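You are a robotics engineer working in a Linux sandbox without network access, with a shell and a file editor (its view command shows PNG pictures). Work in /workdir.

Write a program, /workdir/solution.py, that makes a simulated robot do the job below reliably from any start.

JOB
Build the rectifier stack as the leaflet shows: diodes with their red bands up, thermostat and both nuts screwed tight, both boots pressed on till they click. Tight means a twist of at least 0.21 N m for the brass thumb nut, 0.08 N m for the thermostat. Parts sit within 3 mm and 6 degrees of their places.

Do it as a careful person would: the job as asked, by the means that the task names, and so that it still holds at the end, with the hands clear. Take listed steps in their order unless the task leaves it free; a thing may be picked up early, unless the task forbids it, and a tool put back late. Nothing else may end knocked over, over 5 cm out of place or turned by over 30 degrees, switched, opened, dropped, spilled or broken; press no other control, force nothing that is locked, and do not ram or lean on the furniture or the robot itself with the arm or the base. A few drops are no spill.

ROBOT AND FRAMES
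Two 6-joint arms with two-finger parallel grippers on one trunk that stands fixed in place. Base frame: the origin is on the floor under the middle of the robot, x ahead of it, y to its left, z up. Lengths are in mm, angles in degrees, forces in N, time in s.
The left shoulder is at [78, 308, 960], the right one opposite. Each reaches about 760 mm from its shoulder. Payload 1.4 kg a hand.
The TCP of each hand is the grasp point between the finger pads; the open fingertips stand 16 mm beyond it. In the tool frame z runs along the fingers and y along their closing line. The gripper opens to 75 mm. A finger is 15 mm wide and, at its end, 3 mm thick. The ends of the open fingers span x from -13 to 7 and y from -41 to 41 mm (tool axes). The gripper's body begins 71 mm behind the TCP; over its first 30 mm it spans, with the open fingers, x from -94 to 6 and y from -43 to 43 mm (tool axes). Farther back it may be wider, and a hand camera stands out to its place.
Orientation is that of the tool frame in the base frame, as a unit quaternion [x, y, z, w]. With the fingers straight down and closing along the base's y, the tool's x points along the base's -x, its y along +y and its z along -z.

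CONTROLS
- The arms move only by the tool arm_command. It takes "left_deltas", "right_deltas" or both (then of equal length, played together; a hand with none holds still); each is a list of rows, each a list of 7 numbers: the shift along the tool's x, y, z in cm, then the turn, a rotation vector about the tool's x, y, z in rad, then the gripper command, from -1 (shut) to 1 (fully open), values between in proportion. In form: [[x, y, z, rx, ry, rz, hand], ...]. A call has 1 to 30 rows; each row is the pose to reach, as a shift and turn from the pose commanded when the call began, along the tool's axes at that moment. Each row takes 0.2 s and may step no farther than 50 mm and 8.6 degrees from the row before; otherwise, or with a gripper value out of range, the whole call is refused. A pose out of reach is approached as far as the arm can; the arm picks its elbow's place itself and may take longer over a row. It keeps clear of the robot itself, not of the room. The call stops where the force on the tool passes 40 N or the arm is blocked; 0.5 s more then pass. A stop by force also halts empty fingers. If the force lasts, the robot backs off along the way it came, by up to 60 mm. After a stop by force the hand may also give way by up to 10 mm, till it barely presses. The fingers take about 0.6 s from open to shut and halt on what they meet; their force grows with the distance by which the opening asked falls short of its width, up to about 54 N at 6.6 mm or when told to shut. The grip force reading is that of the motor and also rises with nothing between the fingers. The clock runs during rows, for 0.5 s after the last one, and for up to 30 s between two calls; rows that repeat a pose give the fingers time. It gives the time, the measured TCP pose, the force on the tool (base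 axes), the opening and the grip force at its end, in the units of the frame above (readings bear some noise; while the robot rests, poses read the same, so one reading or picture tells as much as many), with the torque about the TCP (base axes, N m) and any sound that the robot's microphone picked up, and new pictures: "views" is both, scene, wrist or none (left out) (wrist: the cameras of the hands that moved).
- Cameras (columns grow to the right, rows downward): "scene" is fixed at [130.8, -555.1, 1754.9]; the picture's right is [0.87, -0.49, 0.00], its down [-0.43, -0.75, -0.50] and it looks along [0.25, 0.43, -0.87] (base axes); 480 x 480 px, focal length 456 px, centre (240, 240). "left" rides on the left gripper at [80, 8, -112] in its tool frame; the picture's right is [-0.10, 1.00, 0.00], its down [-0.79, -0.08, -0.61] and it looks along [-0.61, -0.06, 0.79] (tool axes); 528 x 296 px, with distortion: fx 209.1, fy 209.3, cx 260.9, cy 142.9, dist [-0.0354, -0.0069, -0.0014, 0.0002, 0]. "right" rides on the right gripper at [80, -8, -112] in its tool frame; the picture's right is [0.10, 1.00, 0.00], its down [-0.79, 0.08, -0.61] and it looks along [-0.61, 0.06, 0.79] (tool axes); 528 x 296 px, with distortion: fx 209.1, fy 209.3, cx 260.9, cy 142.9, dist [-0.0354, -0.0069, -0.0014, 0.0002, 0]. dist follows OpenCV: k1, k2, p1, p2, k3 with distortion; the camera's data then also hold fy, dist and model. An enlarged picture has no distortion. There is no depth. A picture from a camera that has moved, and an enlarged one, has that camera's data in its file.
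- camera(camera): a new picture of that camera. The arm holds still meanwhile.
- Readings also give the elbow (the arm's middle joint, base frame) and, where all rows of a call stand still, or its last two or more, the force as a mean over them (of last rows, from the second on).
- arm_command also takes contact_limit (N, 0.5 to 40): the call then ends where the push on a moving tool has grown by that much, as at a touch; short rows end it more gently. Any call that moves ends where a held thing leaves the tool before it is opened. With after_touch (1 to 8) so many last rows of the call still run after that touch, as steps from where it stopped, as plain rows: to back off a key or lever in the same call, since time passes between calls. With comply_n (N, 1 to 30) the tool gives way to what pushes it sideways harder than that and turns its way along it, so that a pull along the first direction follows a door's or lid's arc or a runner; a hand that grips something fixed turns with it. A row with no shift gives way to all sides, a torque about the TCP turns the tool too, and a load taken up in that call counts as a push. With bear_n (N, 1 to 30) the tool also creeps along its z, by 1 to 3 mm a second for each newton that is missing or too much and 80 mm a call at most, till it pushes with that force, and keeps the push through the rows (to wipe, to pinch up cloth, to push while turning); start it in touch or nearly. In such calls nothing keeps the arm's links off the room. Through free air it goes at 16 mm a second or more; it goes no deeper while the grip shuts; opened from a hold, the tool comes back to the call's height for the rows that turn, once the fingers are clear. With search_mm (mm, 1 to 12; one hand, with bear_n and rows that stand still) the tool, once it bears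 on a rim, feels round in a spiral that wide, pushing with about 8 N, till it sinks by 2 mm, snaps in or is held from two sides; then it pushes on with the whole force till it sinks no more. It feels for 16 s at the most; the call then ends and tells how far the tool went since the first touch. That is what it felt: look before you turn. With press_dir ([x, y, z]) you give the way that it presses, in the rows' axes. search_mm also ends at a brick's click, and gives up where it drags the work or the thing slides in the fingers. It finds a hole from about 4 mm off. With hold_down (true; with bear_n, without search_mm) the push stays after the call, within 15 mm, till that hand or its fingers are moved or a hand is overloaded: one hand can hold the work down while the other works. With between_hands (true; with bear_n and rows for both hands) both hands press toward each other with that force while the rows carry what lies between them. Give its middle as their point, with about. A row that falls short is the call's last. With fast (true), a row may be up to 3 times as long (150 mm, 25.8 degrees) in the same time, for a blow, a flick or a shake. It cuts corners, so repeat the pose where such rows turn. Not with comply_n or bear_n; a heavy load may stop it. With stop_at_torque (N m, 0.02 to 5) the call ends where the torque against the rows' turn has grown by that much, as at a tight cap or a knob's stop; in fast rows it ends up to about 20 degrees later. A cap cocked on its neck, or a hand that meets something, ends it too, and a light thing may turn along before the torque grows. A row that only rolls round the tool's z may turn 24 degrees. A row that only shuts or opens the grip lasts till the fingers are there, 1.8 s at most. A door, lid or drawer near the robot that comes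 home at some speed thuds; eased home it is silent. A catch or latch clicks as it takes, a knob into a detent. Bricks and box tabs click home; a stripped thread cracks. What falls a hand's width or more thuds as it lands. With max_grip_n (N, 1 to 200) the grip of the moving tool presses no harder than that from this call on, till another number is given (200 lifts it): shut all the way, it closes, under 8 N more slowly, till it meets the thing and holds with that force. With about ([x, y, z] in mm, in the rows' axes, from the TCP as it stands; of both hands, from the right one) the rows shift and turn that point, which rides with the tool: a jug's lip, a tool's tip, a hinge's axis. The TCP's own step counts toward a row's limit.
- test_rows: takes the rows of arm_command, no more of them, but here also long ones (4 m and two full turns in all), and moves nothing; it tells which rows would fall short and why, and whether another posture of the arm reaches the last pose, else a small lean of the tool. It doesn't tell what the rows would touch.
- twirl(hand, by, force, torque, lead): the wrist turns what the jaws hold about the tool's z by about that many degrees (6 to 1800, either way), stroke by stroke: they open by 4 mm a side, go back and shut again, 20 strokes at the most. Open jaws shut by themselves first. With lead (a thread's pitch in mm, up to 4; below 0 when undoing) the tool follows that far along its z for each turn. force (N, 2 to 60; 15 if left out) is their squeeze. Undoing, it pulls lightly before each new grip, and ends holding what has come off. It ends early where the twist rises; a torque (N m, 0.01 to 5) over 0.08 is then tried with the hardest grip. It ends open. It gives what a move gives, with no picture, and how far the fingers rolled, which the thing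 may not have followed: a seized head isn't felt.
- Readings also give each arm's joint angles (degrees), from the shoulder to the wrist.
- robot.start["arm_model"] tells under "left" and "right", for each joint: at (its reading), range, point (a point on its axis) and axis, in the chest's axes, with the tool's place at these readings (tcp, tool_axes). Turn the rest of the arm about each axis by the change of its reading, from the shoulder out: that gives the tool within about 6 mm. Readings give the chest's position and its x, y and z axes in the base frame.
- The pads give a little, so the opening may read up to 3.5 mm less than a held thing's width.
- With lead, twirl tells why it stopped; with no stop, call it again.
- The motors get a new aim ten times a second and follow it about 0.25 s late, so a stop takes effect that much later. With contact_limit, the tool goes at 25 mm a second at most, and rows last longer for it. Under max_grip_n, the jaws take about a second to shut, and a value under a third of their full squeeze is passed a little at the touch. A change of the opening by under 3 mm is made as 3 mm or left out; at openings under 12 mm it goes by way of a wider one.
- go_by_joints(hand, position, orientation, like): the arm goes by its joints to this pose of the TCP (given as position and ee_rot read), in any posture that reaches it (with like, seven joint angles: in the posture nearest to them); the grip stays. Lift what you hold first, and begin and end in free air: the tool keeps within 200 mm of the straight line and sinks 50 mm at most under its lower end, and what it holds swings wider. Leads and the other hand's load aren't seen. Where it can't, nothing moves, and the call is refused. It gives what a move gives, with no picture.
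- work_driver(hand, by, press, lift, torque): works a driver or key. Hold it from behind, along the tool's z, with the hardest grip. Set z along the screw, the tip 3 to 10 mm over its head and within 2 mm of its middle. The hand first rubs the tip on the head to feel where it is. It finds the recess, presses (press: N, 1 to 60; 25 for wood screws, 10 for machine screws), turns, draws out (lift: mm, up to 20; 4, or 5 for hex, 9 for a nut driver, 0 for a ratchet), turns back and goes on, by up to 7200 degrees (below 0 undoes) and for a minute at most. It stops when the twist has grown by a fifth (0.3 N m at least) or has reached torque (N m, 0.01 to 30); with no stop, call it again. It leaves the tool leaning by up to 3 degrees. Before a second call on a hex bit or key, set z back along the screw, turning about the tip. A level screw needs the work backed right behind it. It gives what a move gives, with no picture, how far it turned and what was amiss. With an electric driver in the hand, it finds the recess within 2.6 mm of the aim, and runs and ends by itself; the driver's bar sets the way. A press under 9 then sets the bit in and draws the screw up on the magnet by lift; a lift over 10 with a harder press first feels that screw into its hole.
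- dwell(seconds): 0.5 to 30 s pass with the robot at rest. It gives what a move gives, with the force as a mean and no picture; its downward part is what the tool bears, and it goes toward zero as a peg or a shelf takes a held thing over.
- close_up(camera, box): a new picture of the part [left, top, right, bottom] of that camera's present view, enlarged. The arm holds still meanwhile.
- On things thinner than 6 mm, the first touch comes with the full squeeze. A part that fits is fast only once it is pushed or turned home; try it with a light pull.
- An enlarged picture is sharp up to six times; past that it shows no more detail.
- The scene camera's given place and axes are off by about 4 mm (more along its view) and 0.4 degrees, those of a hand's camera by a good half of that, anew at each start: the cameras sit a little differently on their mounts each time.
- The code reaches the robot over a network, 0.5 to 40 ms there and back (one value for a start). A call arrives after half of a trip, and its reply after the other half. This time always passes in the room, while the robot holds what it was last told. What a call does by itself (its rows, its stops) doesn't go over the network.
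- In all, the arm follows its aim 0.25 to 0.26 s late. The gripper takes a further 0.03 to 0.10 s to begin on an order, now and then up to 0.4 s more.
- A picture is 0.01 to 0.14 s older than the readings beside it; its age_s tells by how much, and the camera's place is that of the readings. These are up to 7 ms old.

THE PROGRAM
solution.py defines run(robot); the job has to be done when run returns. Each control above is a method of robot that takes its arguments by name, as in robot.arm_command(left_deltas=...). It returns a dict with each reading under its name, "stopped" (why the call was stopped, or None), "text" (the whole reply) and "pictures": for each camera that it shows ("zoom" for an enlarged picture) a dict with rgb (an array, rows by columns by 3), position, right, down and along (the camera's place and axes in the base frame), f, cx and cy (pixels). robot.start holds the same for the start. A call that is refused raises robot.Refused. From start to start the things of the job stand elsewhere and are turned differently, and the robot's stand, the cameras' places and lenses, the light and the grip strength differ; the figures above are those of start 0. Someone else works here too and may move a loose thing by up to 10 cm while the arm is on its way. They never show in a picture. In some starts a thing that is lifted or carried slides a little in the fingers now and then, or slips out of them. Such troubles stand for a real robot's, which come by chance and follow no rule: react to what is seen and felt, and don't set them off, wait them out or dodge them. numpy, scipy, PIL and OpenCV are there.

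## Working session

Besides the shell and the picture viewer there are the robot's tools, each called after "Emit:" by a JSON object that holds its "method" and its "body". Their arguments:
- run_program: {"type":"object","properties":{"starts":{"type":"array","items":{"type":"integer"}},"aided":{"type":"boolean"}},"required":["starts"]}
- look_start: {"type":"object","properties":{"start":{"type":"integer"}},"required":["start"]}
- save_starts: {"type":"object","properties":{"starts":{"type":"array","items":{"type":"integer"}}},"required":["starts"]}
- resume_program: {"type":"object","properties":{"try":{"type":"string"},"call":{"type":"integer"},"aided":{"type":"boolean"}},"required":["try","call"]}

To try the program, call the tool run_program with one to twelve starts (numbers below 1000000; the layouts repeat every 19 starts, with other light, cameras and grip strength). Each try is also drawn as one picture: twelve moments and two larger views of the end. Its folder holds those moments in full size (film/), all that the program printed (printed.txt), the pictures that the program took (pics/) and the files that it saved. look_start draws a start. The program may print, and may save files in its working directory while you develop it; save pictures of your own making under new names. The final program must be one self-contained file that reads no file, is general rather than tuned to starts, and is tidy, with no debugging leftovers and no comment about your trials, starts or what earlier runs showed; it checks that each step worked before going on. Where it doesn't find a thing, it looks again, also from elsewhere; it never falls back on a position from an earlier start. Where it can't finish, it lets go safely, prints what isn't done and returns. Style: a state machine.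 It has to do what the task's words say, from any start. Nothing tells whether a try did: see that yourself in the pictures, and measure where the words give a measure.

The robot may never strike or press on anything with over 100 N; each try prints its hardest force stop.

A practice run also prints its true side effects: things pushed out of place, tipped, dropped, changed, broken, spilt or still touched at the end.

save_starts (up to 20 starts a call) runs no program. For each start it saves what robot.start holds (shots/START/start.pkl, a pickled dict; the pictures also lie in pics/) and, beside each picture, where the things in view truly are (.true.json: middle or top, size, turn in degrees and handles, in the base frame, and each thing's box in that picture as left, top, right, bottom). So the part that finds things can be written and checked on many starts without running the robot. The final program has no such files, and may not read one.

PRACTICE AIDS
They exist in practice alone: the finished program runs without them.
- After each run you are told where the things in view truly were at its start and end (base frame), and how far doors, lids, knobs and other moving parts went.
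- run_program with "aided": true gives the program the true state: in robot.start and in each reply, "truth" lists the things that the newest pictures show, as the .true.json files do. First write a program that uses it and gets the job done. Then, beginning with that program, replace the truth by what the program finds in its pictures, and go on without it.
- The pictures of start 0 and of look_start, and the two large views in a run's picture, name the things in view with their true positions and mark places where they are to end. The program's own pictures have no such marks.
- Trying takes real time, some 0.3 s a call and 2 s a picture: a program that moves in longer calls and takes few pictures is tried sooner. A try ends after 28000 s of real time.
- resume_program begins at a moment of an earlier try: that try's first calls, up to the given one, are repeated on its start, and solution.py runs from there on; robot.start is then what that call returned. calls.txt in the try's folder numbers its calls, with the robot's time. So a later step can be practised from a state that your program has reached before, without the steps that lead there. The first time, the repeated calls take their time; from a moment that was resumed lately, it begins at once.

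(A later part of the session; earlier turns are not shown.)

```bash
cd /workdir/dev; wc -l kin.py fit.py parts.py hand.py arm.py find.py plan.py calviews.py e5.py xlib.py logp.py; cat kin.py fit.py parts.py
```

```text
  147 kin.py
  318 fit.py
  143 parts.py
  191 hand.py
  141 arm.py
  267 find.py
  483 plan.py
   27 calviews.py
   42 e5.py
  113 xlib.py
   11 logp.py
 1883 total
import numpy as np
import cv2
from scipy.spatial.transform import Rotation

# ---------------------------------------------------------------- geometry

UP = np.array([0.0, 0.0, 1.0])
TABLE_Z = 730.0


def unit(v):
    v = np.asarray(v, float)
    return v / np.linalg.norm(v)


def rot(vec):
    return Rotation.from_rotvec(vec).as_matrix()


def rotvec(R):
    return Rotation.from_matrix(R).as_rotvec()


def rot_z(a):
    c, s = np.cos(a), np.sin(a)
    return np.array([[c, -s, 0], [s, c, 0], [0, 0, 1.0]])


def rot_y(a):
    c, s = np.cos(a), np.sin(a)
    return np.array([[c, 0, s], [0, 1.0, 0], [-s, 0, c]])


def rot_x(a):
    c, s = np.cos(a), np.sin(a)
    return np.array([[1.0, 0, 0], [0, c, -s], [0, s, c]])


def pose(R=None, p=(0, 0, 0)):
    T = np.eye(4)
    if R is not None:
        T[:3, :3] = R
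    T[:3, 3] = p
    return T


def inv(T):
    return pose(T[:3, :3].T, -T[:3, :3].T @ T[:3, 3])


def apply(T, pts):
    return np.asarray(pts, float) @ T[:3, :3].T + T[:3, 3]


def apply_all(poses, pts):
    return np.asarray(pts, float) @ np.swapaxes(poses[..., :3, :3], -1, -2) + poses[..., None, :3, 3]


def shifted(T, d):
    T = T.copy()
    T[..., :3, 3] += d
    return T


def wrap(a):
    return (a + np.pi) % (2 * np.pi) - np.pi


DOWN = np.diag([-1.0, 1.0, -1.0])


def tool_rot(heading, lean=0.0, roll=0.0):
    """Fingers down, the camera looking along `heading`; `lean` tips the fingers that way."""
    return rot_z(heading) @ rot_y(-lean) @ rot_x(roll) @ DOWN


# -------------------------------------------------------------- kinematics

SIDE = {'left': 1.0, 'right': -1.0}
SHOULDER_Z = 960.0
UPPER_ARM = 264.0
FOREARM = float(np.hypot(245.0, 60.0))
FOREARM_BEND = float(np.arctan2(60.0, 245.0))
JOINT_LOW = np.radians([-148, -88, 2, -88, 2, -118])
JOINT_HIGH = np.radians([173, 118, 175, 88, 178, 118])
WRIST_IN_TOOL = np.array([-44.0, 0.0, -166.3])


def arm_base(hand):
    return np.array([60.0, 300.0 * SIDE[hand], SHOULDER_Z])


def arm_chain(hand, q):
    """Joint points, joint axes and the tool's pose for six joint angles."""
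    s = SIDE[hand]
    steps = (((0, 0, 0), rot_z(-s * q[0]), (0, 0, -s)),
             ((20, 0, 0), rot_y(q[1]), (0, 1, 0)),
             ((0, 0, 264), rot_y(q[2] - np.pi / 2), (0, 1, 0)),
             ((245, 0, 60), rot_y(q[3] - np.pi / 2), (0, 1, 0)),
             ((0, 0, -74), rot_x(s * (q[4] - np.pi / 2)), (s, 0, 0)),
             ((0, 0, -35.3), rot_z(s * q[5]), (0, 0, s)))
    R, p = np.eye(3), arm_base(hand)
    points, axes = [], []
    for offset, turn, axis in steps:
        p = p + R @ offset
        points.append(p)
        axes.append(R @ axis)
        R = R @ turn
    return np.array(points), np.array(axes), pose(R @ DOWN, p + R @ [-44.0, 0, -131.0])


def solve_arm(hand, T):
    """Joint angles (elbow up) for tool poses, and how many mm of reach are left over."""
    s = SIDE[hand]
    wrist = T[..., :3, :3] @ WRIST_IN_TOOL + T[..., :3, 3] - arm_base(hand)
    azimuth = np.arctan2(wrist[..., 1], wrist[..., 0])
    c, n = np.cos(azimuth)[..., None], np.sin(azimuth)[..., None]
    R = T[..., :3, :3] @ DOWN
    ahead, across = c * R[..., 0, :] + n * R[..., 1, :], c * R[..., 1, :] - n * R[..., 0, :]
    pitch = np.arctan2(ahead[..., 2], R[..., 2, 2])
    roll = -np.arcsin(np.clip(across[..., 2], -1, 1))
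    spin = np.arctan2(across[..., 0], across[..., 1])
    r = np.hypot(wrist[..., 0], wrist[..., 1]) - 20 + 74 * np.sin(pitch)
    z = wrist[..., 2] + 74 * np.cos(pitch)
    d = np.hypot(r, z)
    elbow = np.arccos(np.clip((d * d - UPPER_ARM ** 2 - FOREARM ** 2) / (2 * UPPER_ARM * FOREARM), -1, 1))
    q2 = np.arctan2(r, z) - np.arctan2(FOREARM * np.sin(elbow), UPPER_ARM + FOREARM * np.cos(elbow))
    q3 = elbow + FOREARM_BEND
    q = np.stack([-s * azimuth, q2, q3, pitch - q2 - q3 + np.pi, np.pi / 2 + s * roll, s * spin], -1)
    return q, UPPER_ARM + FOREARM - d


def slack(hand, T):
    """Room left to the nearest limit of the arm: mm of reach or degrees of a joint."""
    q, spare = solve_arm(hand, T)
    return np.minimum(spare, np.degrees(np.minimum(q - JOINT_LOW, JOINT_HIGH - q).min(-1)))


def blend(A, B, t):
    """The pose at share t of the straight way from A to B."""
    return pose(A[:3, :3] @ rot(t * rotvec(A[:3, :3].T @ B[:3, :3])), A[:3, 3] + t * (B[:3, 3] - A[:3, 3]))


def apart(A, B):
    """Distance (mm) and angle (degrees) between two poses."""
    cos = (np.trace(A[:3, :3].T @ B[:3, :3]) - 1) / 2
    return np.linalg.norm(A[:3, 3] - B[:3, 3]), np.degrees(np.arccos(np.clip(cos, -1, 1)))

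# ------------------------------------------------------------------ shapes


class Shape:
    """Sharp edges and solids of a rigid thing, in its own frame (z up)."""

    def __init__(self):
        self.lines, self.rings, self.cones, self.boxes, self.drums = [], [], [], [], []

    def loop(self, corners, z):
        pts = [(x, y, z) for x, y in corners]
        self.lines += list(zip(pts, pts[1:] + pts[:1]))
        return self

    def slab(self, corners, z0, z1):
        return self.loop(corners, z0).loop(corners, z1)

    def block(self, x0, x1, y0, y1, z0, z1):
        self.boxes.append((x0, y0, z0, x1, y1, z1))
        return self

    def ring(self, x, y, z, r):
        self.rings.append((x, y, z, r))
        return self

    def drum(self, x, y, r, z0, z1, rims=(0, 1)):
        self.drums.append((x, y, r, z0, z1))
        self.cones.append((x, y, r, z0, z1))
        for k in rims:
            self.ring(x, y, (z0, z1)[k], r)
        return self

    def add(self, other, x=0.0, y=0.0, z=0.0, edges=True):
        d = np.array([x, y, z])
        if edges:
            self.lines += [(d + a, d + b) for a, b in other.lines]
            self.rings += [(a + x, b + y, c + z, r) for a, b, c, r in other.rings]
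            self.cones += [(a + x, b + y, r, c + z, e + z) for a, b, r, c, e in other.cones]
        self.drums += [(a + x, b + y, r, c + z, e + z) for a, b, r, c, e in other.drums]
        self.boxes += [tuple(np.add(b, np.tile(d, 2))) for b in other.boxes]
        return self

    def outline(self, eye, step):
        """Points and directions of the edges that an eye at `eye` could see."""
        lines = list(self.lines)
        for x, y, r, z0, z1 in self.cones:
            dx, dy = eye[0] - x, eye[1] - y
            dist = np.hypot(dx, dy)
            if dist > 1.05 * r:
                for side in (-1, 1):
                    a = np.arctan2(dy, dx) + side * np.arccos(r / dist)
                    u, v = x + r * np.cos(a), y + r * np.sin(a)
                    lines.append(((u, v, z0), (u, v, z1)))
        pts, dirs = [], []
        for a, b in lines:
            a, d = np.asarray(a, float), np.subtract(b, a)
            length = np.linalg.norm(d)
            n = int(np.clip(length / step, 2, 40))
            pts.append(a + np.outer((np.arange(n) + 0.5) / n, d))
            dirs.append(np.tile(d / length, (n, 1)))
        for x, y, z, r in self.rings:
            n = int(np.clip(2 * np.pi * r / step, 12, 64))
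            a = np.arange(n) * 2 * np.pi / n
            pts.append(np.c_[x + r * np.cos(a), y + r * np.sin(a), np.full(n, z)])
            dirs.append(np.c_[-np.sin(a), np.cos(a), np.zeros(n)])
        pts, dirs = np.vstack(pts), np.vstack(dirs)
        seen = ~self.hides(eye, pts, -0.25)
        return pts[seen], dirs[seen]

    def hides(self, eye, pts, grow=0.0):
        """Which of the points lie behind one of the solids, each grown by `grow`."""
        d = pts - eye
        d = np.where(np.abs(d) < 1e-9, 1e-9, d)
        behind = np.zeros(len(pts), bool)
        for box in self.boxes:
            t0 = (np.array(box[:3]) - grow - eye) / d
            t1 = (np.array(box[3:]) + grow - eye) / d
            near, far = np.minimum(t0, t1).max(1), np.maximum(t0, t1).min(1)
            behind |= (near < far) & (near < 1) & (far > 0)
        flat = d[:, 0] ** 2 + d[:, 1] ** 2
        for x, y, r, z0, z1 in self.drums:
            ex, ey = eye[0] - x, eye[1] - y
            mid = -(ex * d[:, 0] + ey * d[:, 1]) / flat
            gap = mid ** 2 - (ex * ex + ey * ey - (r + grow) ** 2) / flat
            half = np.sqrt(np.maximum(gap, 0))
            t0, t1 = (z0 - grow - eye[2]) / d[:, 2], (z1 + grow - eye[2]) / d[:, 2]
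            near = np.maximum(mid - half, np.minimum(t0, t1))
            far = np.minimum(mid + half, np.maximum(t0, t1))
            behind |= (gap > 0) & (near < far) & (near < 1) & (far > 0)
        return behind

    def hulls(self):
        """The corners of each solid."""
        boxes = [[(x, y, z) for x in b[0::3] for y in b[1::3] for z in b[2::3]] for b in self.boxes]
        drums = [np.r_[circle(r, z0, 10, x, y), circle(r, z1, 10, x, y)] for x, y, r, z0, z1 in self.drums]
        return [np.array(hull, float) for hull in boxes + drums]

    def distance(self, pts):
        """How far points are from the nearest solid; negative inside."""
        nearest = np.full(pts.shape[:-1], np.inf)
        for box in np.array(self.boxes).reshape(-1, 2, 3):
            out = np.maximum(box[0] - pts, pts - box[1])
            nearest = np.minimum(nearest, np.linalg.norm(np.maximum(out, 0), axis=-1) + np.minimum(out.max(-1), 0))
        for x, y, r, z0, z1 in self.drums:
            side = np.hypot(pts[..., 0] - x, pts[..., 1] - y) - r
            end = np.maximum(z0 - pts[..., 2], pts[..., 2] - z1)
            nearest = np.minimum(nearest, np.hypot(np.maximum(side, 0), np.maximum(end, 0)) + np.minimum(np.maximum(side, end), 0))
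        return nearest


def rect(x0, x1, y0, y1):
    return [(x0, y0), (x1, y0), (x1, y1), (x0, y1)]


# ---------------------------------------------------------------- pictures


class View:
    """An undistorted picture with the pose that its camera is taken to have."""

    def __init__(self, picture, T):
        self.rgb = np.ascontiguousarray(picture['rgb'])
        self.smooth = cv2.GaussianBlur(self.rgb.astype(np.float32), (0, 0), 0.7)
        self.f = float(picture['f'])
        self.centre = np.array([picture['cx'], picture['cy']], float) - 0.5
        self.height, self.width = self.rgb.shape[:2]
        self.T = T
        self.blocked = np.zeros((self.height, self.width), bool)
        self.colours = {}
        self._tensor = None

    @property
    def eye(self):
        return self.T[:3, 3]

    def project(self, pts):
        """Pixels and depths of points."""
        c = (np.asarray(pts, float) - self.eye) @ self.T[:3, :3]
        depth = c[..., 2]
        return self.centre + self.f * c[..., :2] / np.maximum(depth, 1.0)[..., None], depth

    def rays(self, px):
        xy = (np.asarray(px, float) - self.centre) / self.f
        return np.concatenate([xy, np.ones(xy.shape[:-1] + (1,))], -1) @ self.T[:3, :3].T

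    def on_plane(self, px, z):
        ray = self.rays(px)
        return self.eye + ray * ((z - self.eye[2]) / np.minimum(ray[..., 2], -1e-3))[..., None]

    def shows(self, pts, margin=3):
        px, depth = self.project(pts)
        ok = (depth > 30) & (px > margin).all(-1) & (px < (self.width - 1 - margin, self.height - 1 - margin)).all(-1)
        at = np.where(ok[..., None], px, 0).round().astype(int)
        return ok & ~self.blocked[at[..., 1], at[..., 0]]

    def sample(self, px, image=None):
        px = np.asarray(px, np.float32)
        grid = px.reshape(-1, px.shape[-2], 2) if px.ndim > 2 else px.reshape(1, -1, 2)
        out = cv2.remap(self.smooth if image is None else image, grid, None, cv2.INTER_LINEAR,
                        borderMode=cv2.BORDER_REPLICATE)
        return out.reshape(px.shape[:-1] + out.shape[2:])

    def edge_maps(self):
        """Saturated edge strength across each of twelve directions."""
        if self._tensor is None:
            img = cv2.GaussianBlur(self.smooth, (0, 0), 0.9)
            img = img / np.sqrt(img.mean(2, keepdims=True) / 160 + 0.2)
            gx, gy = (cv2.Sobel(img, cv2.CV_32F, *o, scale=0.125) for o in ((1, 0), (0, 1)))
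            xx, xy, yy = (gx * gx).sum(2), (gx * gy).sum(2), (gy * gy).sum(2)
            maps = []
            for a in np.arange(12) * np.pi / 12:
                c, s = float(np.cos(a)), float(np.sin(a))
                across = c * c * xx + 2 * c * s * xy + s * s * yy
                g = np.maximum(across - 3 * (xx + yy - across), 0)
                maps.append(np.where(self.blocked, 0.15, g / (g + 30)).astype(np.float32))
            self._tensor = maps
        return self._tensor


# ------------------------------------------------ fitting shapes to pictures


def hidden(view, pts, others):
    """Which points lie behind one of the other shapes, given as (shape, pose)."""
    behind = np.zeros(len(pts), bool)
    for shape, T in others:
        back = inv(T)
        behind |= shape.hides(apply(back, view.eye), apply(back, pts), 1.0)
    return behind


def visible_edges(view, shape, T, others=(), spacing=5.0):
    """Edge points of a shape at pose T that the view shows, with their pixels and normals."""
    shape = shape[view] if isinstance(shape, dict) else shape
    eye = apply(inv(T), view.eye)
    step = spacing * max(np.linalg.norm(eye), 100.0) / view.f
    pts, dirs = shape.outline(eye, step)
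    pts, dirs = apply(T, pts), dirs @ T[:3, :3].T
    ok = view.shows(pts) & ~hidden(view, pts, others)
    pts, dirs = pts[ok], dirs[ok]
    px = view.project(pts)[0]
    along = view.project(pts + 0.1 * dirs)[0] - px
    along /= np.linalg.norm(along, axis=1, keepdims=True) + 1e-9
    return pts, px, np.c_[along[:, 1], -along[:, 0]]


def find_edges(view, px, normal, reach):
    """Offset along each normal to the best colour step, and how clear that step is."""
    s = np.arange(-reach - 1.5, reach + 1.51, 0.5)
    line = px[:, None] + s[None, :, None] * normal[:, None]
    along = np.c_[-normal[:, 1], normal[:, 0]][:, None]
    profile = sum(view.sample(line + k * along) for k in (-1.6, 0, 1.6)) / 3
    slope = np.linalg.norm(profile[:, 4:] - profile[:, :-4], axis=2) / 2
    level = np.sqrt(profile[:, 2:-2].mean(2) / 160 + 0.2)
    s = s[2:-2]
    peak = np.zeros_like(slope, bool)
    peak[:, 1:-1] = (slope[:, 1:-1] >= slope[:, :-2]) & (slope[:, 1:-1] > slope[:, 2:])
    g = (slope / level) ** 2
    clear = g / (g + 40)
    merit = np.where(peak, clear * g ** 0.1 * np.exp(-0.8 * (s / reach) ** 2), 0)
    k = np.clip(merit.argmax(1), 1, len(s) - 2)
    rows = np.arange(len(px))
    a, b, c = slope[rows, k - 1], slope[rows, k], slope[rows, k + 1]
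    nudge = np.clip(0.25 * (a - c) / np.minimum(a - 2 * b + c, -1e-6), -0.25, 0.25)
    return s[k] + nudge, np.where(merit.max(1) > 0, clear[rows, k], 0)


def twist(T, move, pivot):
    """T after a shift move[:3] and a turn move[3:] about the pivot, both in base axes."""
    R = rot(move[3:])
    return pose(R, pivot + move[:3] - R @ pivot) @ T


class Fit:
    """A fitted pose, the share of edge points that agree with it, and its spread."""

    def __init__(self, T, share=0.0, count=0, cov=None, pivot=None, cost=0.0):
        self.T, self.share, self.count, self.cov, self.pivot, self.cost = T, share, count, cov, pivot, cost

    @property
    def merit(self):
        return self.share - 0.006 * self.cost

    def spread(self, point):
        """Standard deviations (x, y, z) of where the fit puts a point."""
        if self.cov is None:
            return np.full(3, np.inf)
        J = np.c_[np.eye(3), np.cross(np.eye(3), point - self.pivot).T]
        return np.sqrt(np.diag(J @ self.cov @ J.T))


def refine(views, shape, guess, sigma, pivot, others=(), start=None, reaches=(5, 3.5, 2.5, 2, 2)):
    """Robust least-squares fit of a shape's edges; sigma holds the doubt in the guess (mm, degrees)."""
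    prior = np.diag(1 / (np.asarray(sigma, float) * np.repeat([1, np.pi / 180], 3)) ** 2)
    move = np.zeros(6) if start is None else start.copy()
    for reach in reaches:
        T = twist(guess, move, pivot)
        rows, offsets, clears = [], [], []
        for view in views:
            pts, px, normal = visible_edges(view, shape, T, others)
            if len(pts) < 3:
                continue
            offset, clear = find_edges(view, px, normal, reach)
            depth = view.project(pts)[1]
            across = np.c_[normal, -(normal * (px - view.centre)).sum(1) / view.f] * (view.f / depth)[:, None]
            across = across @ view.T[:3, :3].T
            rows.append(np.c_[across, np.cross(pts - pivot - move[:3], across)])
            offsets.append(offset)
            clears.append(clear)
        if sum(map(len, rows)) < 10:
            return Fit(T)
        J, offset, clear = np.vstack(rows), np.concatenate(offsets), np.concatenate(clears)
        step = np.zeros(6)
        for scale in (reach / 2, reach / 3, reach / 4, reach / 5):
            w = clear / (1 + ((offset - J @ step) / scale) ** 2) ** 2 / 0.6 ** 2
            H = J.T @ (w[:, None] * J) + prior
            step = np.linalg.solve(H, J.T @ (w * offset) - prior @ move)
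        move += step
    agree = clear * np.exp(-0.5 * ((offset - J @ step) / 0.7) ** 2)
    return Fit(twist(guess, move, pivot), agree.mean(), len(agree), np.linalg.inv(H), pivot,
               min(move @ prior @ move, 60.0))


def best_shifts(view, shape, T, others, reach, count):
    """The shifts in the picture (pixels) at which the shape's edges match best."""
    pts, px, normal = visible_edges(view, shape, T, others)
    if len(pts) < 10:
        return [], None
    keep = np.linspace(0, len(pts) - 1, min(len(pts), 260)).astype(int)
    maps = [np.pad(m, reach, constant_values=0.1) for m in view.edge_maps()]
    bins = (np.arctan2(normal[keep, 1], normal[keep, 0]) * 12 / np.pi).round().astype(int) % 12
    total = np.zeros((2 * reach + 1,) * 2, np.float32)
    for (u, v), k in zip(px[keep].round().astype(int), bins):
        total += maps[k][v:v + 2 * reach + 1, u:u + 2 * reach + 1]
    total /= len(keep)
    tops = np.argwhere(total >= cv2.dilate(total, np.ones((7, 7), np.uint8)))
    tops = tops[np.argsort(-total[tops[:, 0], tops[:, 1]])[:count]]
    return [(total[v, u], np.array([u, v]) - reach) for v, u in tops], pts.mean(0)


def locate(views, shape, guess, sigma, pivot=None, others=(), reach=25, turns=(0,), tries=3):
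    """Search `reach` pixels around the guess, at each of the turns about the vertical, then refine."""
    view = views[0]
    pivot = guess[:3, 3] if pivot is None else pivot
    doubt = np.diag((np.asarray(sigma, float) * np.repeat([1, np.pi / 180], 3)) ** 2)
    starts = []
    for turn in np.radians(turns):
        base = np.r_[np.cross(turn * UP, pivot - guess[:3, 3]), turn * UP]
        shifts, middle = best_shifts(view, shape, twist(guess, base, pivot), others, int(reach), tries)
        for score, shift in shifts:
            at = view.project(middle)[0]
            basis = np.r_[np.eye(3), np.cross(np.eye(3), middle - pivot)]
            J = ((view.project(middle + 0.01 * basis)[0] - at) / 0.01).T
            starts.append((score, base + doubt @ J.T @ np.linalg.solve(J @ doubt @ J.T + 0.01 * np.eye(2), shift)))
    starts = [s for _, s in sorted(starts, key=lambda s: -s[0])[:tries]] + [np.zeros(6)]
    fits = [refine(views, shape, guess, sigma, pivot, others, s, (8, 6, 4, 3, 2.5, 2, 2)) for s in starts]
    return max(fits, key=lambda f: f.merit)

# --------------------------------------------------------------- the parts
# Each part's frame has its origin at the middle of its underside, z up as it is built in.

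PLATE_Z = 45.0
STUD_X = 97.5
STUD_TOP = 110.0
PIN_Y = -53.5
TAB_X, POST_Y, POST_TOP = 56.5, -78.0, 20.0
DIODE_PITCH = 53.0
FIN_END = 66.0


def circle(r, z, n=8, x=0.0, y=0.0):
    a = (np.arange(n) + 0.5) * 2 * np.pi / n
    return np.c_[x + r * np.cos(a), y + r * np.sin(a), np.full(n, float(z))]


def grid(xs, ys, z):
    return np.array([(x, y, z) for x in xs for y in ys], float)


def base_shape():
    s = Shape().loop(rect(-120, 120, -70, 70), PLATE_Z).block(-120, 120, -70, 70, 0, PLATE_Z)
    s.lines += [((x, -70, 0), (x, 70, 0)) for x in (-120, 120)]
    for side in (-1, 1):
        s.drum(side * STUD_X, 0, 3.8, PLATE_Z, STUD_TOP - 1, rims=(0,)).ring(side * STUD_X, 0, STUD_TOP, 2.8)
        s.loop(rect(side * 88.3 - 10, side * 88.3 + 10, -63.3, -43.3), PLATE_Z)
    return s.drum(0, PIN_Y, 2.3, PLATE_Z, PLATE_Z + 8)


def strip_shape(half, thick):
    s = Shape().block(-113, 113, -half, half, 0, thick)
    return s.ring(-STUD_X, 0, thick, 7.3).ring(STUD_X, 0, thick, 7.3)


def bar_shape(x):
    edge = [(-113, -25), (x - 15, -25), (x - 15, -92), (x + 15, -92), (x + 15, -25), (113, -25), (113, 25), (-113, 25)]
    s = strip_shape(25, 4).slab(edge, 0, 4).block(x - 15, x + 15, -92, -25, 0, 4)
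    s.lines += [((x - 15, y, 4), (x + 15, y, 4)) for y in (-36, -56)]
    return s.drum(x, POST_Y, 4, 4, POST_TOP - 1, rims=(0,)).ring(x, POST_Y, POST_TOP, 3.1)


def locator_shape():
    s = strip_shape(27, 6).slab(rect(-113, 113, -27, 27), 0, 6)
    for k in (-1, 0, 1):
        s.ring(k * DIODE_PITCH, 0, 6, 21.4)
    return s


def cooler_shape():
    s = strip_shape(27, 9.8).slab(rect(-113, 113, -27, 27), 0, 9.8).block(-FIN_END, FIN_END, -27, 27, 9.8, 36)
    s.lines += [((x, y, 9.8), (x, y, 36)) for x in (-FIN_END, FIN_END) for y in (-27, 27)]
    s.lines += [((x, -27, z), (x, 27, z)) for x in (-FIN_END, FIN_END) for z in (9.8, 36)]
    return s


def tube_shape(radius, height, bore, bevel=0.25):
    return Shape().drum(0, 0, radius, bevel, height - bevel).ring(0, 0, height - bevel, bore).ring(0, 0, bevel, bore)


def diode_shape():
    return Shape().drum(0, 0, 21, 1.2, 19).ring(0, 0, 20, 16.3)


def nut_shape():
    return Shape().drum(0, 0, 14.35, 4.2, 13.8).drum(0, 0, 9, 0, 4.2, rims=(0,)).ring(0, 0, 13.8, 4.35).ring(0, 0, 0, 4.35)


def boot_shape():
    return Shape().drum(0, 0, 9.5, 0, 20).drum(0, 0, 7, 20, 23, rims=(1,)).ring(0, 0, 0, 5.3)


def thermostat_shape():
    return Shape().drum(0, 0, 11, 9, 20).drum(0, 0, 10, 20, 21, rims=(1,)).drum(0, 0, 8.6, 0, 9, rims=(0,)).ring(0, 0, 0, 2.6)


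class Look:
    """How a part shows from above in one way of lying: coloured marks, and a halo round them."""

    def __init__(self, marks, halo, rest=None, turns=1, tilt=1.0, lift=1.5):
        self.marks, self.halo = marks, np.asarray(halo, float)
        self.rest = np.eye(4) if rest is None else rest
        self.turns, self.tilt, self.lift = turns, tilt, lift


class Kind:
    """A sort of part. Long parts have no radius."""

    def __init__(self, name, count, shape, height, radius, looks):
        self.name, self.count, self.shape, self.height, self.radius, self.looks = name, count, shape, height, radius, looks


def raised(z):
    return pose(None, (0, 0, z))


def on_side(radius, height):
    """The pose of a round part that lies with its top toward x."""
    return pose(rot_y(np.pi / 2), (-height / 2, 0, radius))


def strip_halo(z):
    return np.r_[grid((-95, -30, 0, 30, 95), (-39, 39), z), grid((-126, 126), (-14, 14), z)]


def bar_kind(name, x, band):
    marks = [('copper', grid(np.linspace(-105, 105, 7), (-17, 17), 14)), ('copper', grid((x - 8, x + 8), (-65, -86), 14)),
             (band, grid((x - 7, x + 7), (-42, -50), 14))]
    return Kind(name, 1, bar_shape(x), 4, None, [Look(marks, strip_halo(14), raised(9), 60, 7, 6)])


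def boot_kind(colour):
    lying = Look([(colour, grid((-7, 0, 7), (-4, 4), 12))], circle(21, 9, 12), on_side(9.5, 23), 8)
    upright = Look([(colour, circle(4, 22, 6))], circle(19, 18, 12))
    return Kind(colour + ' boot', 1, boot_shape(), 23, 9.5, [lying, upright])


BASE = Kind('lower heat sink', 1, base_shape(), PLATE_Z, None, [Look(
    [('grey', grid(np.linspace(-105, 105, 6), (-25, 15, 55), PLATE_Z)), ('grey', grid((-50, -17, 17, 50), (-55,), PLATE_Z))],
    np.r_[grid((-90, -30, 30, 90), (-92, 92), PLATE_Z), grid((-142, 142), (-45, 0, 45), PLATE_Z)], None, 48)])
LOWER_BAR = bar_kind('lower bar', -TAB_X, 'blue')
UPPER_BAR = bar_kind('upper bar', TAB_X, 'red')
LOCATOR = Kind('locator', 1, locator_shape(), 6, None, [Look(
    [('red', grid((-106, -84, -27, 27, 84, 106), (-19, 19), 18))], strip_halo(18), raised(12), 60, 3, 5)])
COOLER = Kind('upper heat sink', 1, cooler_shape(), 36, None, [Look(
    [('black', grid((-55, -18, 18, 55), (-18, 0, 18), 30)), ('black', grid((-106, -84, 84, 106), (-17, 17), 8))],
    np.r_[grid((-45, 0, 45), (-62, 62), 18), grid((-100, 100), (-41, 41), 8), grid((-127, 127), (-14, 14), 8)], None, 60)])
DIODE = Kind('diode', 3, diode_shape(), 20, 21, [Look(
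    [('red', circle(18, 20, 12)), ('pale', circle(8, 20))], circle(33, 20, 12))])
SLEEVE = Kind('sleeve', 2, tube_shape(7, 36, 4.4), 36, 7, [
    Look([('white', circle(5.4, 36)), ('pale', np.r_[circle(2, 14, 3), circle(2, 26, 3)])], circle(15, 36, 12)),
    Look([('white', grid((-13, -4, 4, 13), (-2, 2), 12))], np.r_[grid((-12, 0, 12), (-14, 14), 8), grid((-26, 26), (0,), 8)],
         on_side(7, 36), 16)])
COLLAR = Kind('collar', 2, tube_shape(14, 8, 4.5), 8, 14, [Look([('purple', circle(9.5, 8))], circle(23, 8, 12))])
WASHER = Kind('washer', 2, tube_shape(12, 3, 5.1, 0), 3, 12, [Look(
    [('slate', circle(8.5, 14))], circle(19, 14, 12), raised(12), 1, 2, 6)])
NUT = Kind('nut', 2, nut_shape(), 14, 14.5, [Look([('brass', circle(9.5, 14))], circle(24, 14, 12))])
THERMOSTAT = Kind('thermostat', 1, thermostat_shape(), 20, 11, [
    Look([('orange', grid((2, 7), (-6, 0, 6), 14))], circle(24, 10, 12), on_side(11, 20), 12, 6),
    Look([('orange', circle(7, 18))], circle(21, 18, 12))])
BLUE_BOOT, RED_BOOT = boot_kind('blue'), boot_kind('red')
LOOSE_KINDS = (LOWER_BAR, UPPER_BAR, LOCATOR, COOLER, DIODE, COLLAR, NUT, THERMOSTAT, BLUE_BOOT, RED_BOOT, WASHER, SLEEVE)
```

```bash
cd /workdir/dev; cat hand.py arm.py
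```

```text
# ---------------------------------------------------------------- the hand


def camera_mount(hand):
    """The pose that the hand's camera is built to have in the tool frame."""
    s = SIDE[hand]
    along = unit([-0.609, -0.0596 * s, 0.7908])
    right = unit(np.cross([-0.787, -0.0772 * s, -0.612], along))
    return pose(np.c_[right, np.cross(along, right), along], (79.6, 7.85 * s, -111.7 + 0.5 * s))


def hand_hulls(gap):
    """Convex pieces of the gripper (tool frame) for an opening."""
    profile = ((16.0, -5.5, 2.5), (-13.0, -34.0, 8.0), (-36.0, -56.0, 18.0), (-58.0, -78.0, 27.0))
    hulls = []
    for s in (-1, 1):
        cuts = [[(x, s * (gap / 2 + y), z) for x in (7.0, back) for y in (0, thick)] for z, back, thick in profile]
        hulls += [a + b for a, b in zip(cuts, cuts[1:])]
        hulls.append([(x, s * (gap / 2 + y), z) for x in (7, -94) for y in (-50, 27) for z in (-57, -72)])
    hulls.append([(x, y, z) for x in (7, -94) for y in (-48, 48) for z in (-68, -102)])
    return [np.array(h, float) for h in hulls]


def hand_balls(hand, gap):
    """Balls (x, y, z, radius; tool frame) that fill the fingers, the gripper, its camera and the wrist."""
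    balls = []
    for s in (-1, 1):
        for z, r in ((14.5, 1.5), (11, 1.8), (7, 2.1), (2, 2.5), (-4, 3.1), (-11, 3.8), (-20, 5.4), (-32, 8), (-48, 11.5)):
            front, back = 6.5 - r, z - 21.5 + 1.4 * r
            for x in np.linspace(back, front, int(np.ceil((front - back) / (3.5 * r))) + 1):
                balls.append((x, s * (gap / 2 + r), z, r))
        balls += [(x, s * (gap / 2 + 17), -64, 10) for x in (-3, -25, -47, -69, -85)]
    balls += [(x, y, -86, 20) for x in (-14, -44, -74) for y in (-26, 0, 26)]
    balls += [(-44, 0, -125, 34), (-44, 0, -172, 48)]
    balls += [(x, 8 * SIDE[hand], -116, r) for x, r in ((10, 7), (32, 7), (54, 7), (83, 20))]
    return np.array(balls, float)


def hand_mask(view, tool, gap, grow):
    """The pixels that the gripper hides; `tool` is its pose in the view's frame."""
    mask = np.zeros((view.height, view.width), np.uint8)
    for hull in hand_hulls(gap):
        px = view.project(apply(tool, hull))[0]
        cv2.fillConvexPoly(mask, cv2.convexHull(np.clip(px, -4000, 4000).round().astype(np.int32)), 1)
    k = 2 * int(np.ceil(grow * view.f / 140)) + 1
    return cv2.dilate(mask, cv2.getStructuringElement(cv2.MORPH_ELLIPSE, (k, k))) > 0


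# ------------------------------------------------------------- calibration


class ArmModel:
    """Where the camera and the fingers truly are for a pose that the motors read.

    The unknowns are six joint offsets, the sag of four joints under their load,
    the pose of the arm's foot and the pose of the camera on its mount.
    """

    USUAL = np.r_[np.zeros(6), 0.04, 0.05, 0.35, 0.8, 0, 0, 0, 0, -0.9, 0, np.zeros(6)]
    DOUBT = np.r_[0.8, 0.8, 0.8, 2.2, 2, 2.2, 0.05, 0.2, 0.4, 0.3, 5, 4, 4, 0.5, 0.7, 0.5, 2.5, 2.5, 3, 0.25, 0.25, 0.25]
    MASSES = np.array([0.0, 1.4, 1.0, 0.47, 0.4, 0.9])

    def __init__(self, hand):
        self.hand = hand
        self.x = self.USUAL.copy()
        self.mount = camera_mount(hand)
        self.fingers = inv(self.mount)

    def loads(self, q):
        """Gravity's torque on each joint (N m)."""
        p, axes, T = arm_chain(self.hand, q)
        middles = np.array([p[1], (p[1] + p[2]) / 2, (p[2] + p[3]) / 2, p[4], p[5], apply(T, [-44, 0, -90])])
        mass = np.cumsum(self.MASSES[::-1])[::-1, None]
        lever = np.cumsum((self.MASSES[:, None] * middles)[::-1], 0)[::-1] - mass * p
        return 0.00981 * (axes[:, 1] * lever[:, 0] - axes[:, 0] * lever[:, 1])

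    def bend(self, q):
        return np.radians(self.x[:6] + np.r_[0, self.x[6:10], 0] * self.loads(q))

    def foot(self):
        return twist(np.eye(4), np.r_[self.x[10:13], np.radians(self.x[13:16])], arm_base(self.hand))

    def lens(self):
        return self.mount @ pose(rot(np.radians(self.x[19:22])), self.x[16:19])

    def camera(self, read):
        """The true pose of the camera for a tool pose as read."""
        q = solve_arm(self.hand, read)[0]
        return self.foot() @ arm_chain(self.hand, q + self.bend(q))[2] @ self.lens()

    def tool(self, read):
        return self.camera(read) @ self.fingers

    def flange(self, tool):
        """The poses to solve the arm for, to have the fingers truly at `tool`."""
        return inv(self.foot()) @ tool @ inv(self.lens() @ self.fingers)

    def command(self, tool):
        """The pose to command, to have the fingers truly at `tool`."""
        q = solve_arm(self.hand, self.flange(tool))[0]
        return arm_chain(self.hand, q - self.bend(q - self.bend(q)))[2]

    def slack(self, tool):
        """Room left to the limits of the arm at true tool poses (mm or degrees)."""
        q, spare = solve_arm(self.hand, self.flange(tool))
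        q = q - np.radians(self.x[:6])
        q_room = np.degrees(np.minimum(q - JOINT_LOW, JOINT_HIGH - q))
        elbow = np.degrees(q[..., 2] - FOREARM_BEND) + min(self.x[2], 0) - 6
        return np.minimum(np.minimum(elbow, q_room.min(-1)), np.where(spare > 0, np.inf, spare - 6))

    def sensitivity(self, read, point):
        """How a point that rides with the camera shifts and turns with each unknown."""
        q = solve_arm(self.hand, read)[0]
        p, axes, T = arm_chain(self.hand, q + self.bend(q))
        camera = T @ self.lens()

        def turns(axis, origin):
            return np.radians(np.c_[np.cross(axis, point - origin), axis])

        joints = turns(axes, p)
        return np.vstack([joints, (joints * self.loads(q)[:, None])[1:5],
                          np.eye(3, 6), turns(np.eye(3), arm_base(self.hand)),
                          np.c_[camera[:3, :3].T, np.zeros((3, 3))], turns(camera[:3, :3].T, camera[:3, 3])]).T


class Calibration:
    """Estimates both arms' models, and the base's pose, from pictures of the base."""

    NOISE = np.diag(np.r_[[0.6] * 3, np.radians([0.13] * 3)] ** 2)

    def __init__(self, models, base):
        self.models, self.base, self.sightings = models, base, []
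        self.n = len(ArmModel.USUAL)
        self.prior = np.diag(1 / np.r_[ArmModel.DOUBT, ArmModel.DOUBT, 60, 60, 0.3] ** 2)
        self.cov = np.linalg.inv(self.prior)

    def top(self):
        return apply(self.base, [0, 0, PLATE_Z])

    def slope(self, hand, read):
        """How the base's pose as seen, less its pose as assumed, changes with each unknown."""
        J = np.zeros((6, 2 * self.n + 3))
        first = self.n * list(SIDE).index(hand)
        J[:, first:first + self.n] = self.models[hand].sensitivity(read, self.top())
        J[[0, 1, 5], [-3, -2, -1]] = -1
        return J

    def doubt(self, hand, read):
        """Standard deviations (mm, degrees) of where a picture from that pose will show the base."""
        J = self.slope(hand, read)
        return np.sqrt(np.diag(J @ self.cov @ J.T + self.NOISE)) * np.repeat([1, 180 / np.pi], 3)

    def gain(self, hand, read, noise):
        J = self.slope(hand, read)
        return np.linalg.slogdet(np.eye(6) + np.linalg.solve(noise + self.NOISE, J @ self.cov @ J.T))[1]

    def add(self, hand, view, fit):
        self.sightings.append((hand, view.read, inv(view.T) @ fit.T, 4 * fit.cov + self.NOISE))
        for _ in range(3):
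            self.improve()

    def improve(self):
        H = self.prior.copy()
        g = self.prior @ np.concatenate([m.USUAL - m.x for m in self.models.values()] + [np.zeros(3)])
        for hand, read, seen, cov in self.sightings:
            T = self.models[hand].camera(read) @ seen
            error = np.r_[apply(T, [0, 0, PLATE_Z]) - self.top(), rotvec(T[:3, :3] @ self.base[:3, :3].T)]
            W = np.linalg.inv(cov)
            W = W / max(1.0, error @ W @ error / 25) ** (0.5 if len(self.sightings) < 6 else 1.0)
            J = self.slope(hand, read)
            H += J.T @ W @ J
            g -= J.T @ W @ error
        self.cov = np.linalg.inv(H)
        step = self.cov @ g
        for k, model in enumerate(self.models.values()):
            model.x = model.x + step[k * self.n:(k + 1) * self.n]
        self.base = twist(self.base, np.array([step[-3], step[-2], 0, 0, 0, step[-1]]), self.top())


def finger_shape(gap):
    """The outline of both fingertips as the hand's camera sees it (tool frame)."""
    outer = ((6.5, 2.4, 15.6), (6.5, 2.95, 13.5), (6.5, 4.68, 4), (6.5, 6.42, -6), (6.5, 8.1, -14))
    back = ((5, -0.19, 16), (-5.5, -0.15, 16), (-13, -0.12, 8.5), (-25, 0.35, -4))
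    end = ((6.5, 0.2, 15.15), (6.5, 1.0, 15.9), (6.5, 1.9, 16))
    shape = Shape()
    for s in (-1, 1):
        for chain in (outer, back, end):
            pts = [(x, s * (gap / 2 + y), z) for x, y, z in chain]
            shape.lines += list(zip(pts, pts[1:]))
    return shape

# ------------------------------------------------------------------ an arm

FULL_GAP = 75.0


class Arm:
    """One arm. Its methods take true poses of the fingers."""

    def __init__(self, robot, hand):
        self.robot, self.hand, self.side = robot, hand, SIDE[hand]
        self.model = ArmModel(hand)
        self.reply = robot.start
        self.commanded = self.read()
        self.opening = self.gap
        self.lens = robot.start['pictures'][hand]
        self.balance = np.ones(3, np.float32)

    def read(self):
        R = Rotation.from_quat(self.reply[self.hand + '_ee_rot']).as_matrix()
        return pose(R, self.reply[self.hand + '_position'])

    @property
    def gap(self):
        return float(self.reply[self.hand + '_finger_gap'])

    @property
    def force(self):
        return np.array(self.reply[self.hand + '_force'], float)

    @property
    def tool(self):
        return self.model.tool(self.read())

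    @property
    def aim(self):
        return self.model.tool(self.commanded)

    def play(self, commands, openings=None, **options):
        """One call with these poses (as the motors read them); gives why it stopped, if it did."""
        openings = [self.opening] * len(commands) if openings is None else openings
        back = inv(self.commanded)
        rows = []
        for T, opening in zip(commands, openings):
            D = back @ T
            grip = np.clip(2 * opening / FULL_GAP - 1, -1, 1)
            rows.append([float(v) for v in (*D[:3, 3] / 10, *rotvec(D[:3, :3]), grip)])
        self.reply = self.robot.arm_command(**{self.hand + '_deltas': rows}, **options)
        self.opening = openings[-1]
        self.commanded = self.read() if self.reply['stopped'] else commands[-1]
        return self.reply['stopped']

    def resync(self):
        """In free air the arm rests at its command: take the reading for it where the two differ."""
        off, turned = apart(self.commanded, self.read())
        if off > 2.5 or turned > 1.5:
            self.commanded = self.read()

    def run(self, commands, **options):
        """Play any number of rows, split where they step too far."""
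        rows, last = [], self.commanded
        for T in commands:
            d, a = apart(last, T)
            pieces = int(max(np.ceil(d / 48), np.ceil(a / 8.3), 1))
            rows += [blend(last, T, (k + 1) / pieces) for k in range(pieces)]
            last = T
        while rows:
            count = next((k for k, T in enumerate(rows[:30]) if apart(self.commanded, T)[1] > 160), 30)
            stopped = self.play(rows[:count], **options)
            if stopped:
                return stopped
            rows = rows[count:]
        return None

    def rows(self, tools, step):
        """Commands that pass through the tool poses at an even pace, easing in and out."""
        cost = np.cumsum([0] + [max(d / step, a / min(7.0, step / 2), 1e-6) for d, a in map(apart, tools, tools[1:])])
        n = int(np.ceil(cost[-1]))
        marks = np.linspace(0, 1, n + 1)[1:] if n < 3 else np.r_[0.4, np.linspace(1.2, n - 0.2, n), n + 0.6, n + 1] / (n + 1)
        places = np.minimum(np.interp(marks * cost[-1], cost, np.arange(len(tools))), len(tools) - 1 - 1e-9)
        return [self.model.command(blend(tools[int(k)], tools[int(k) + 1], k % 1)) for k in places]

    def arc(self, tool, count=16):
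        """The tool poses on the way to a pose when each joint turns evenly."""
        q0, q1 = solve_arm(self.hand, self.commanded)[0], solve_arm(self.hand, self.model.command(tool))[0]
        return np.array([self.model.tool(arm_chain(self.hand, q)[2]) for q in np.linspace(q0, q1, count)[:-1]] + [tool])

    def swing(self, tool, step=40.0):
        stopped = self.run(self.rows(self.arc(tool), step))
        self.resync()
        return stopped

    def line(self, tool, step=20.0, **options):
        """Go straight to a pose."""
        return self.run(self.rows([self.aim, tool], step), **options)

    def nudge(self, tool, within=0.3, tries=2):
        """Make up for what the readings say is missing to a pose in free air."""
        for _ in range(tries):
            now = self.tool
            if apart(now, tool)[0] > within:
                self.play([self.model.command(twist(self.aim, np.r_[tool[:3, 3] - now[:3, 3], 0, 0, 0], now[:3, 3]))] * 2)

    def grip(self, opening, **options):
        """Move the fingers and wait for them."""
        self.play([self.commanded] * 3, [opening] * 3, **options)
        return self.gap

    def picture(self, points=None, margin=12.0, grow=1.5):
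        """A view enlarged to the given points and a margin (mm) round them; else of all above the gripper."""
        height, width = self.lens['rgb'].shape[:2]
        centre, f = np.array([self.lens['cx'], self.lens['cy']]), self.lens['f']
        low, high = centre + f * np.array([-0.93, -0.68]), centre + f * np.array([0.93, 0.36])
        if points is not None:
            c = apply(inv(self.model.camera(self.read())), points)
            depth = np.maximum(c[:, 2:], 30)
            xy = np.clip(c[:, :2] / depth, -1.3, 1.3)
            px = centre + f * xy * (1 + self.lens['dist'][0] * (xy ** 2).sum(1, keepdims=True))
            low, high = (np.clip(v, 0, (width, centre[1] + 0.4 * f)) for v in
                         ((px - f * margin / depth).min(0), (px + f * margin / depth).max(0)))
        size = np.array([width, height], float)
        half = size * np.clip(((high - low) / size).max(), 1 / 5.5, 1) / 2
        middle = np.clip((low + high) / 2, half, size - half)
        box = [float(v) for v in (*(middle - half), *(middle + half))]
        shot = self.robot.close_up(camera=self.hand, box=box)['pictures']['zoom']
        return self.view_of(shot, grow)

    def view_of(self, shot, grow=1.5):
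        u, _, vt = np.linalg.svd(np.c_[shot['right'], shot['down'], shot['along']])
        read = pose(u @ vt, shot['position']) @ inv(self.model.mount)
        view = View(shot, self.model.camera(read))
        view.read, view.arm = read, self
        view.blocked = hand_mask(view, view.T @ self.model.fingers, self.gap, grow)
        return view


def polar_pose(hand, azimuth, radius, z, lean=0.0, turn=0.0):
    """A tool pose by its bearing (degrees, outward positive) and distance from the arm's axis."""
    a = np.radians(azimuth) * SIDE[hand]
    p = arm_base(hand) + radius * np.array([np.cos(a), np.sin(a), 0])
    return pose(tool_rot(a + np.radians(turn), np.radians(lean)), (p[0], p[1], z))
```

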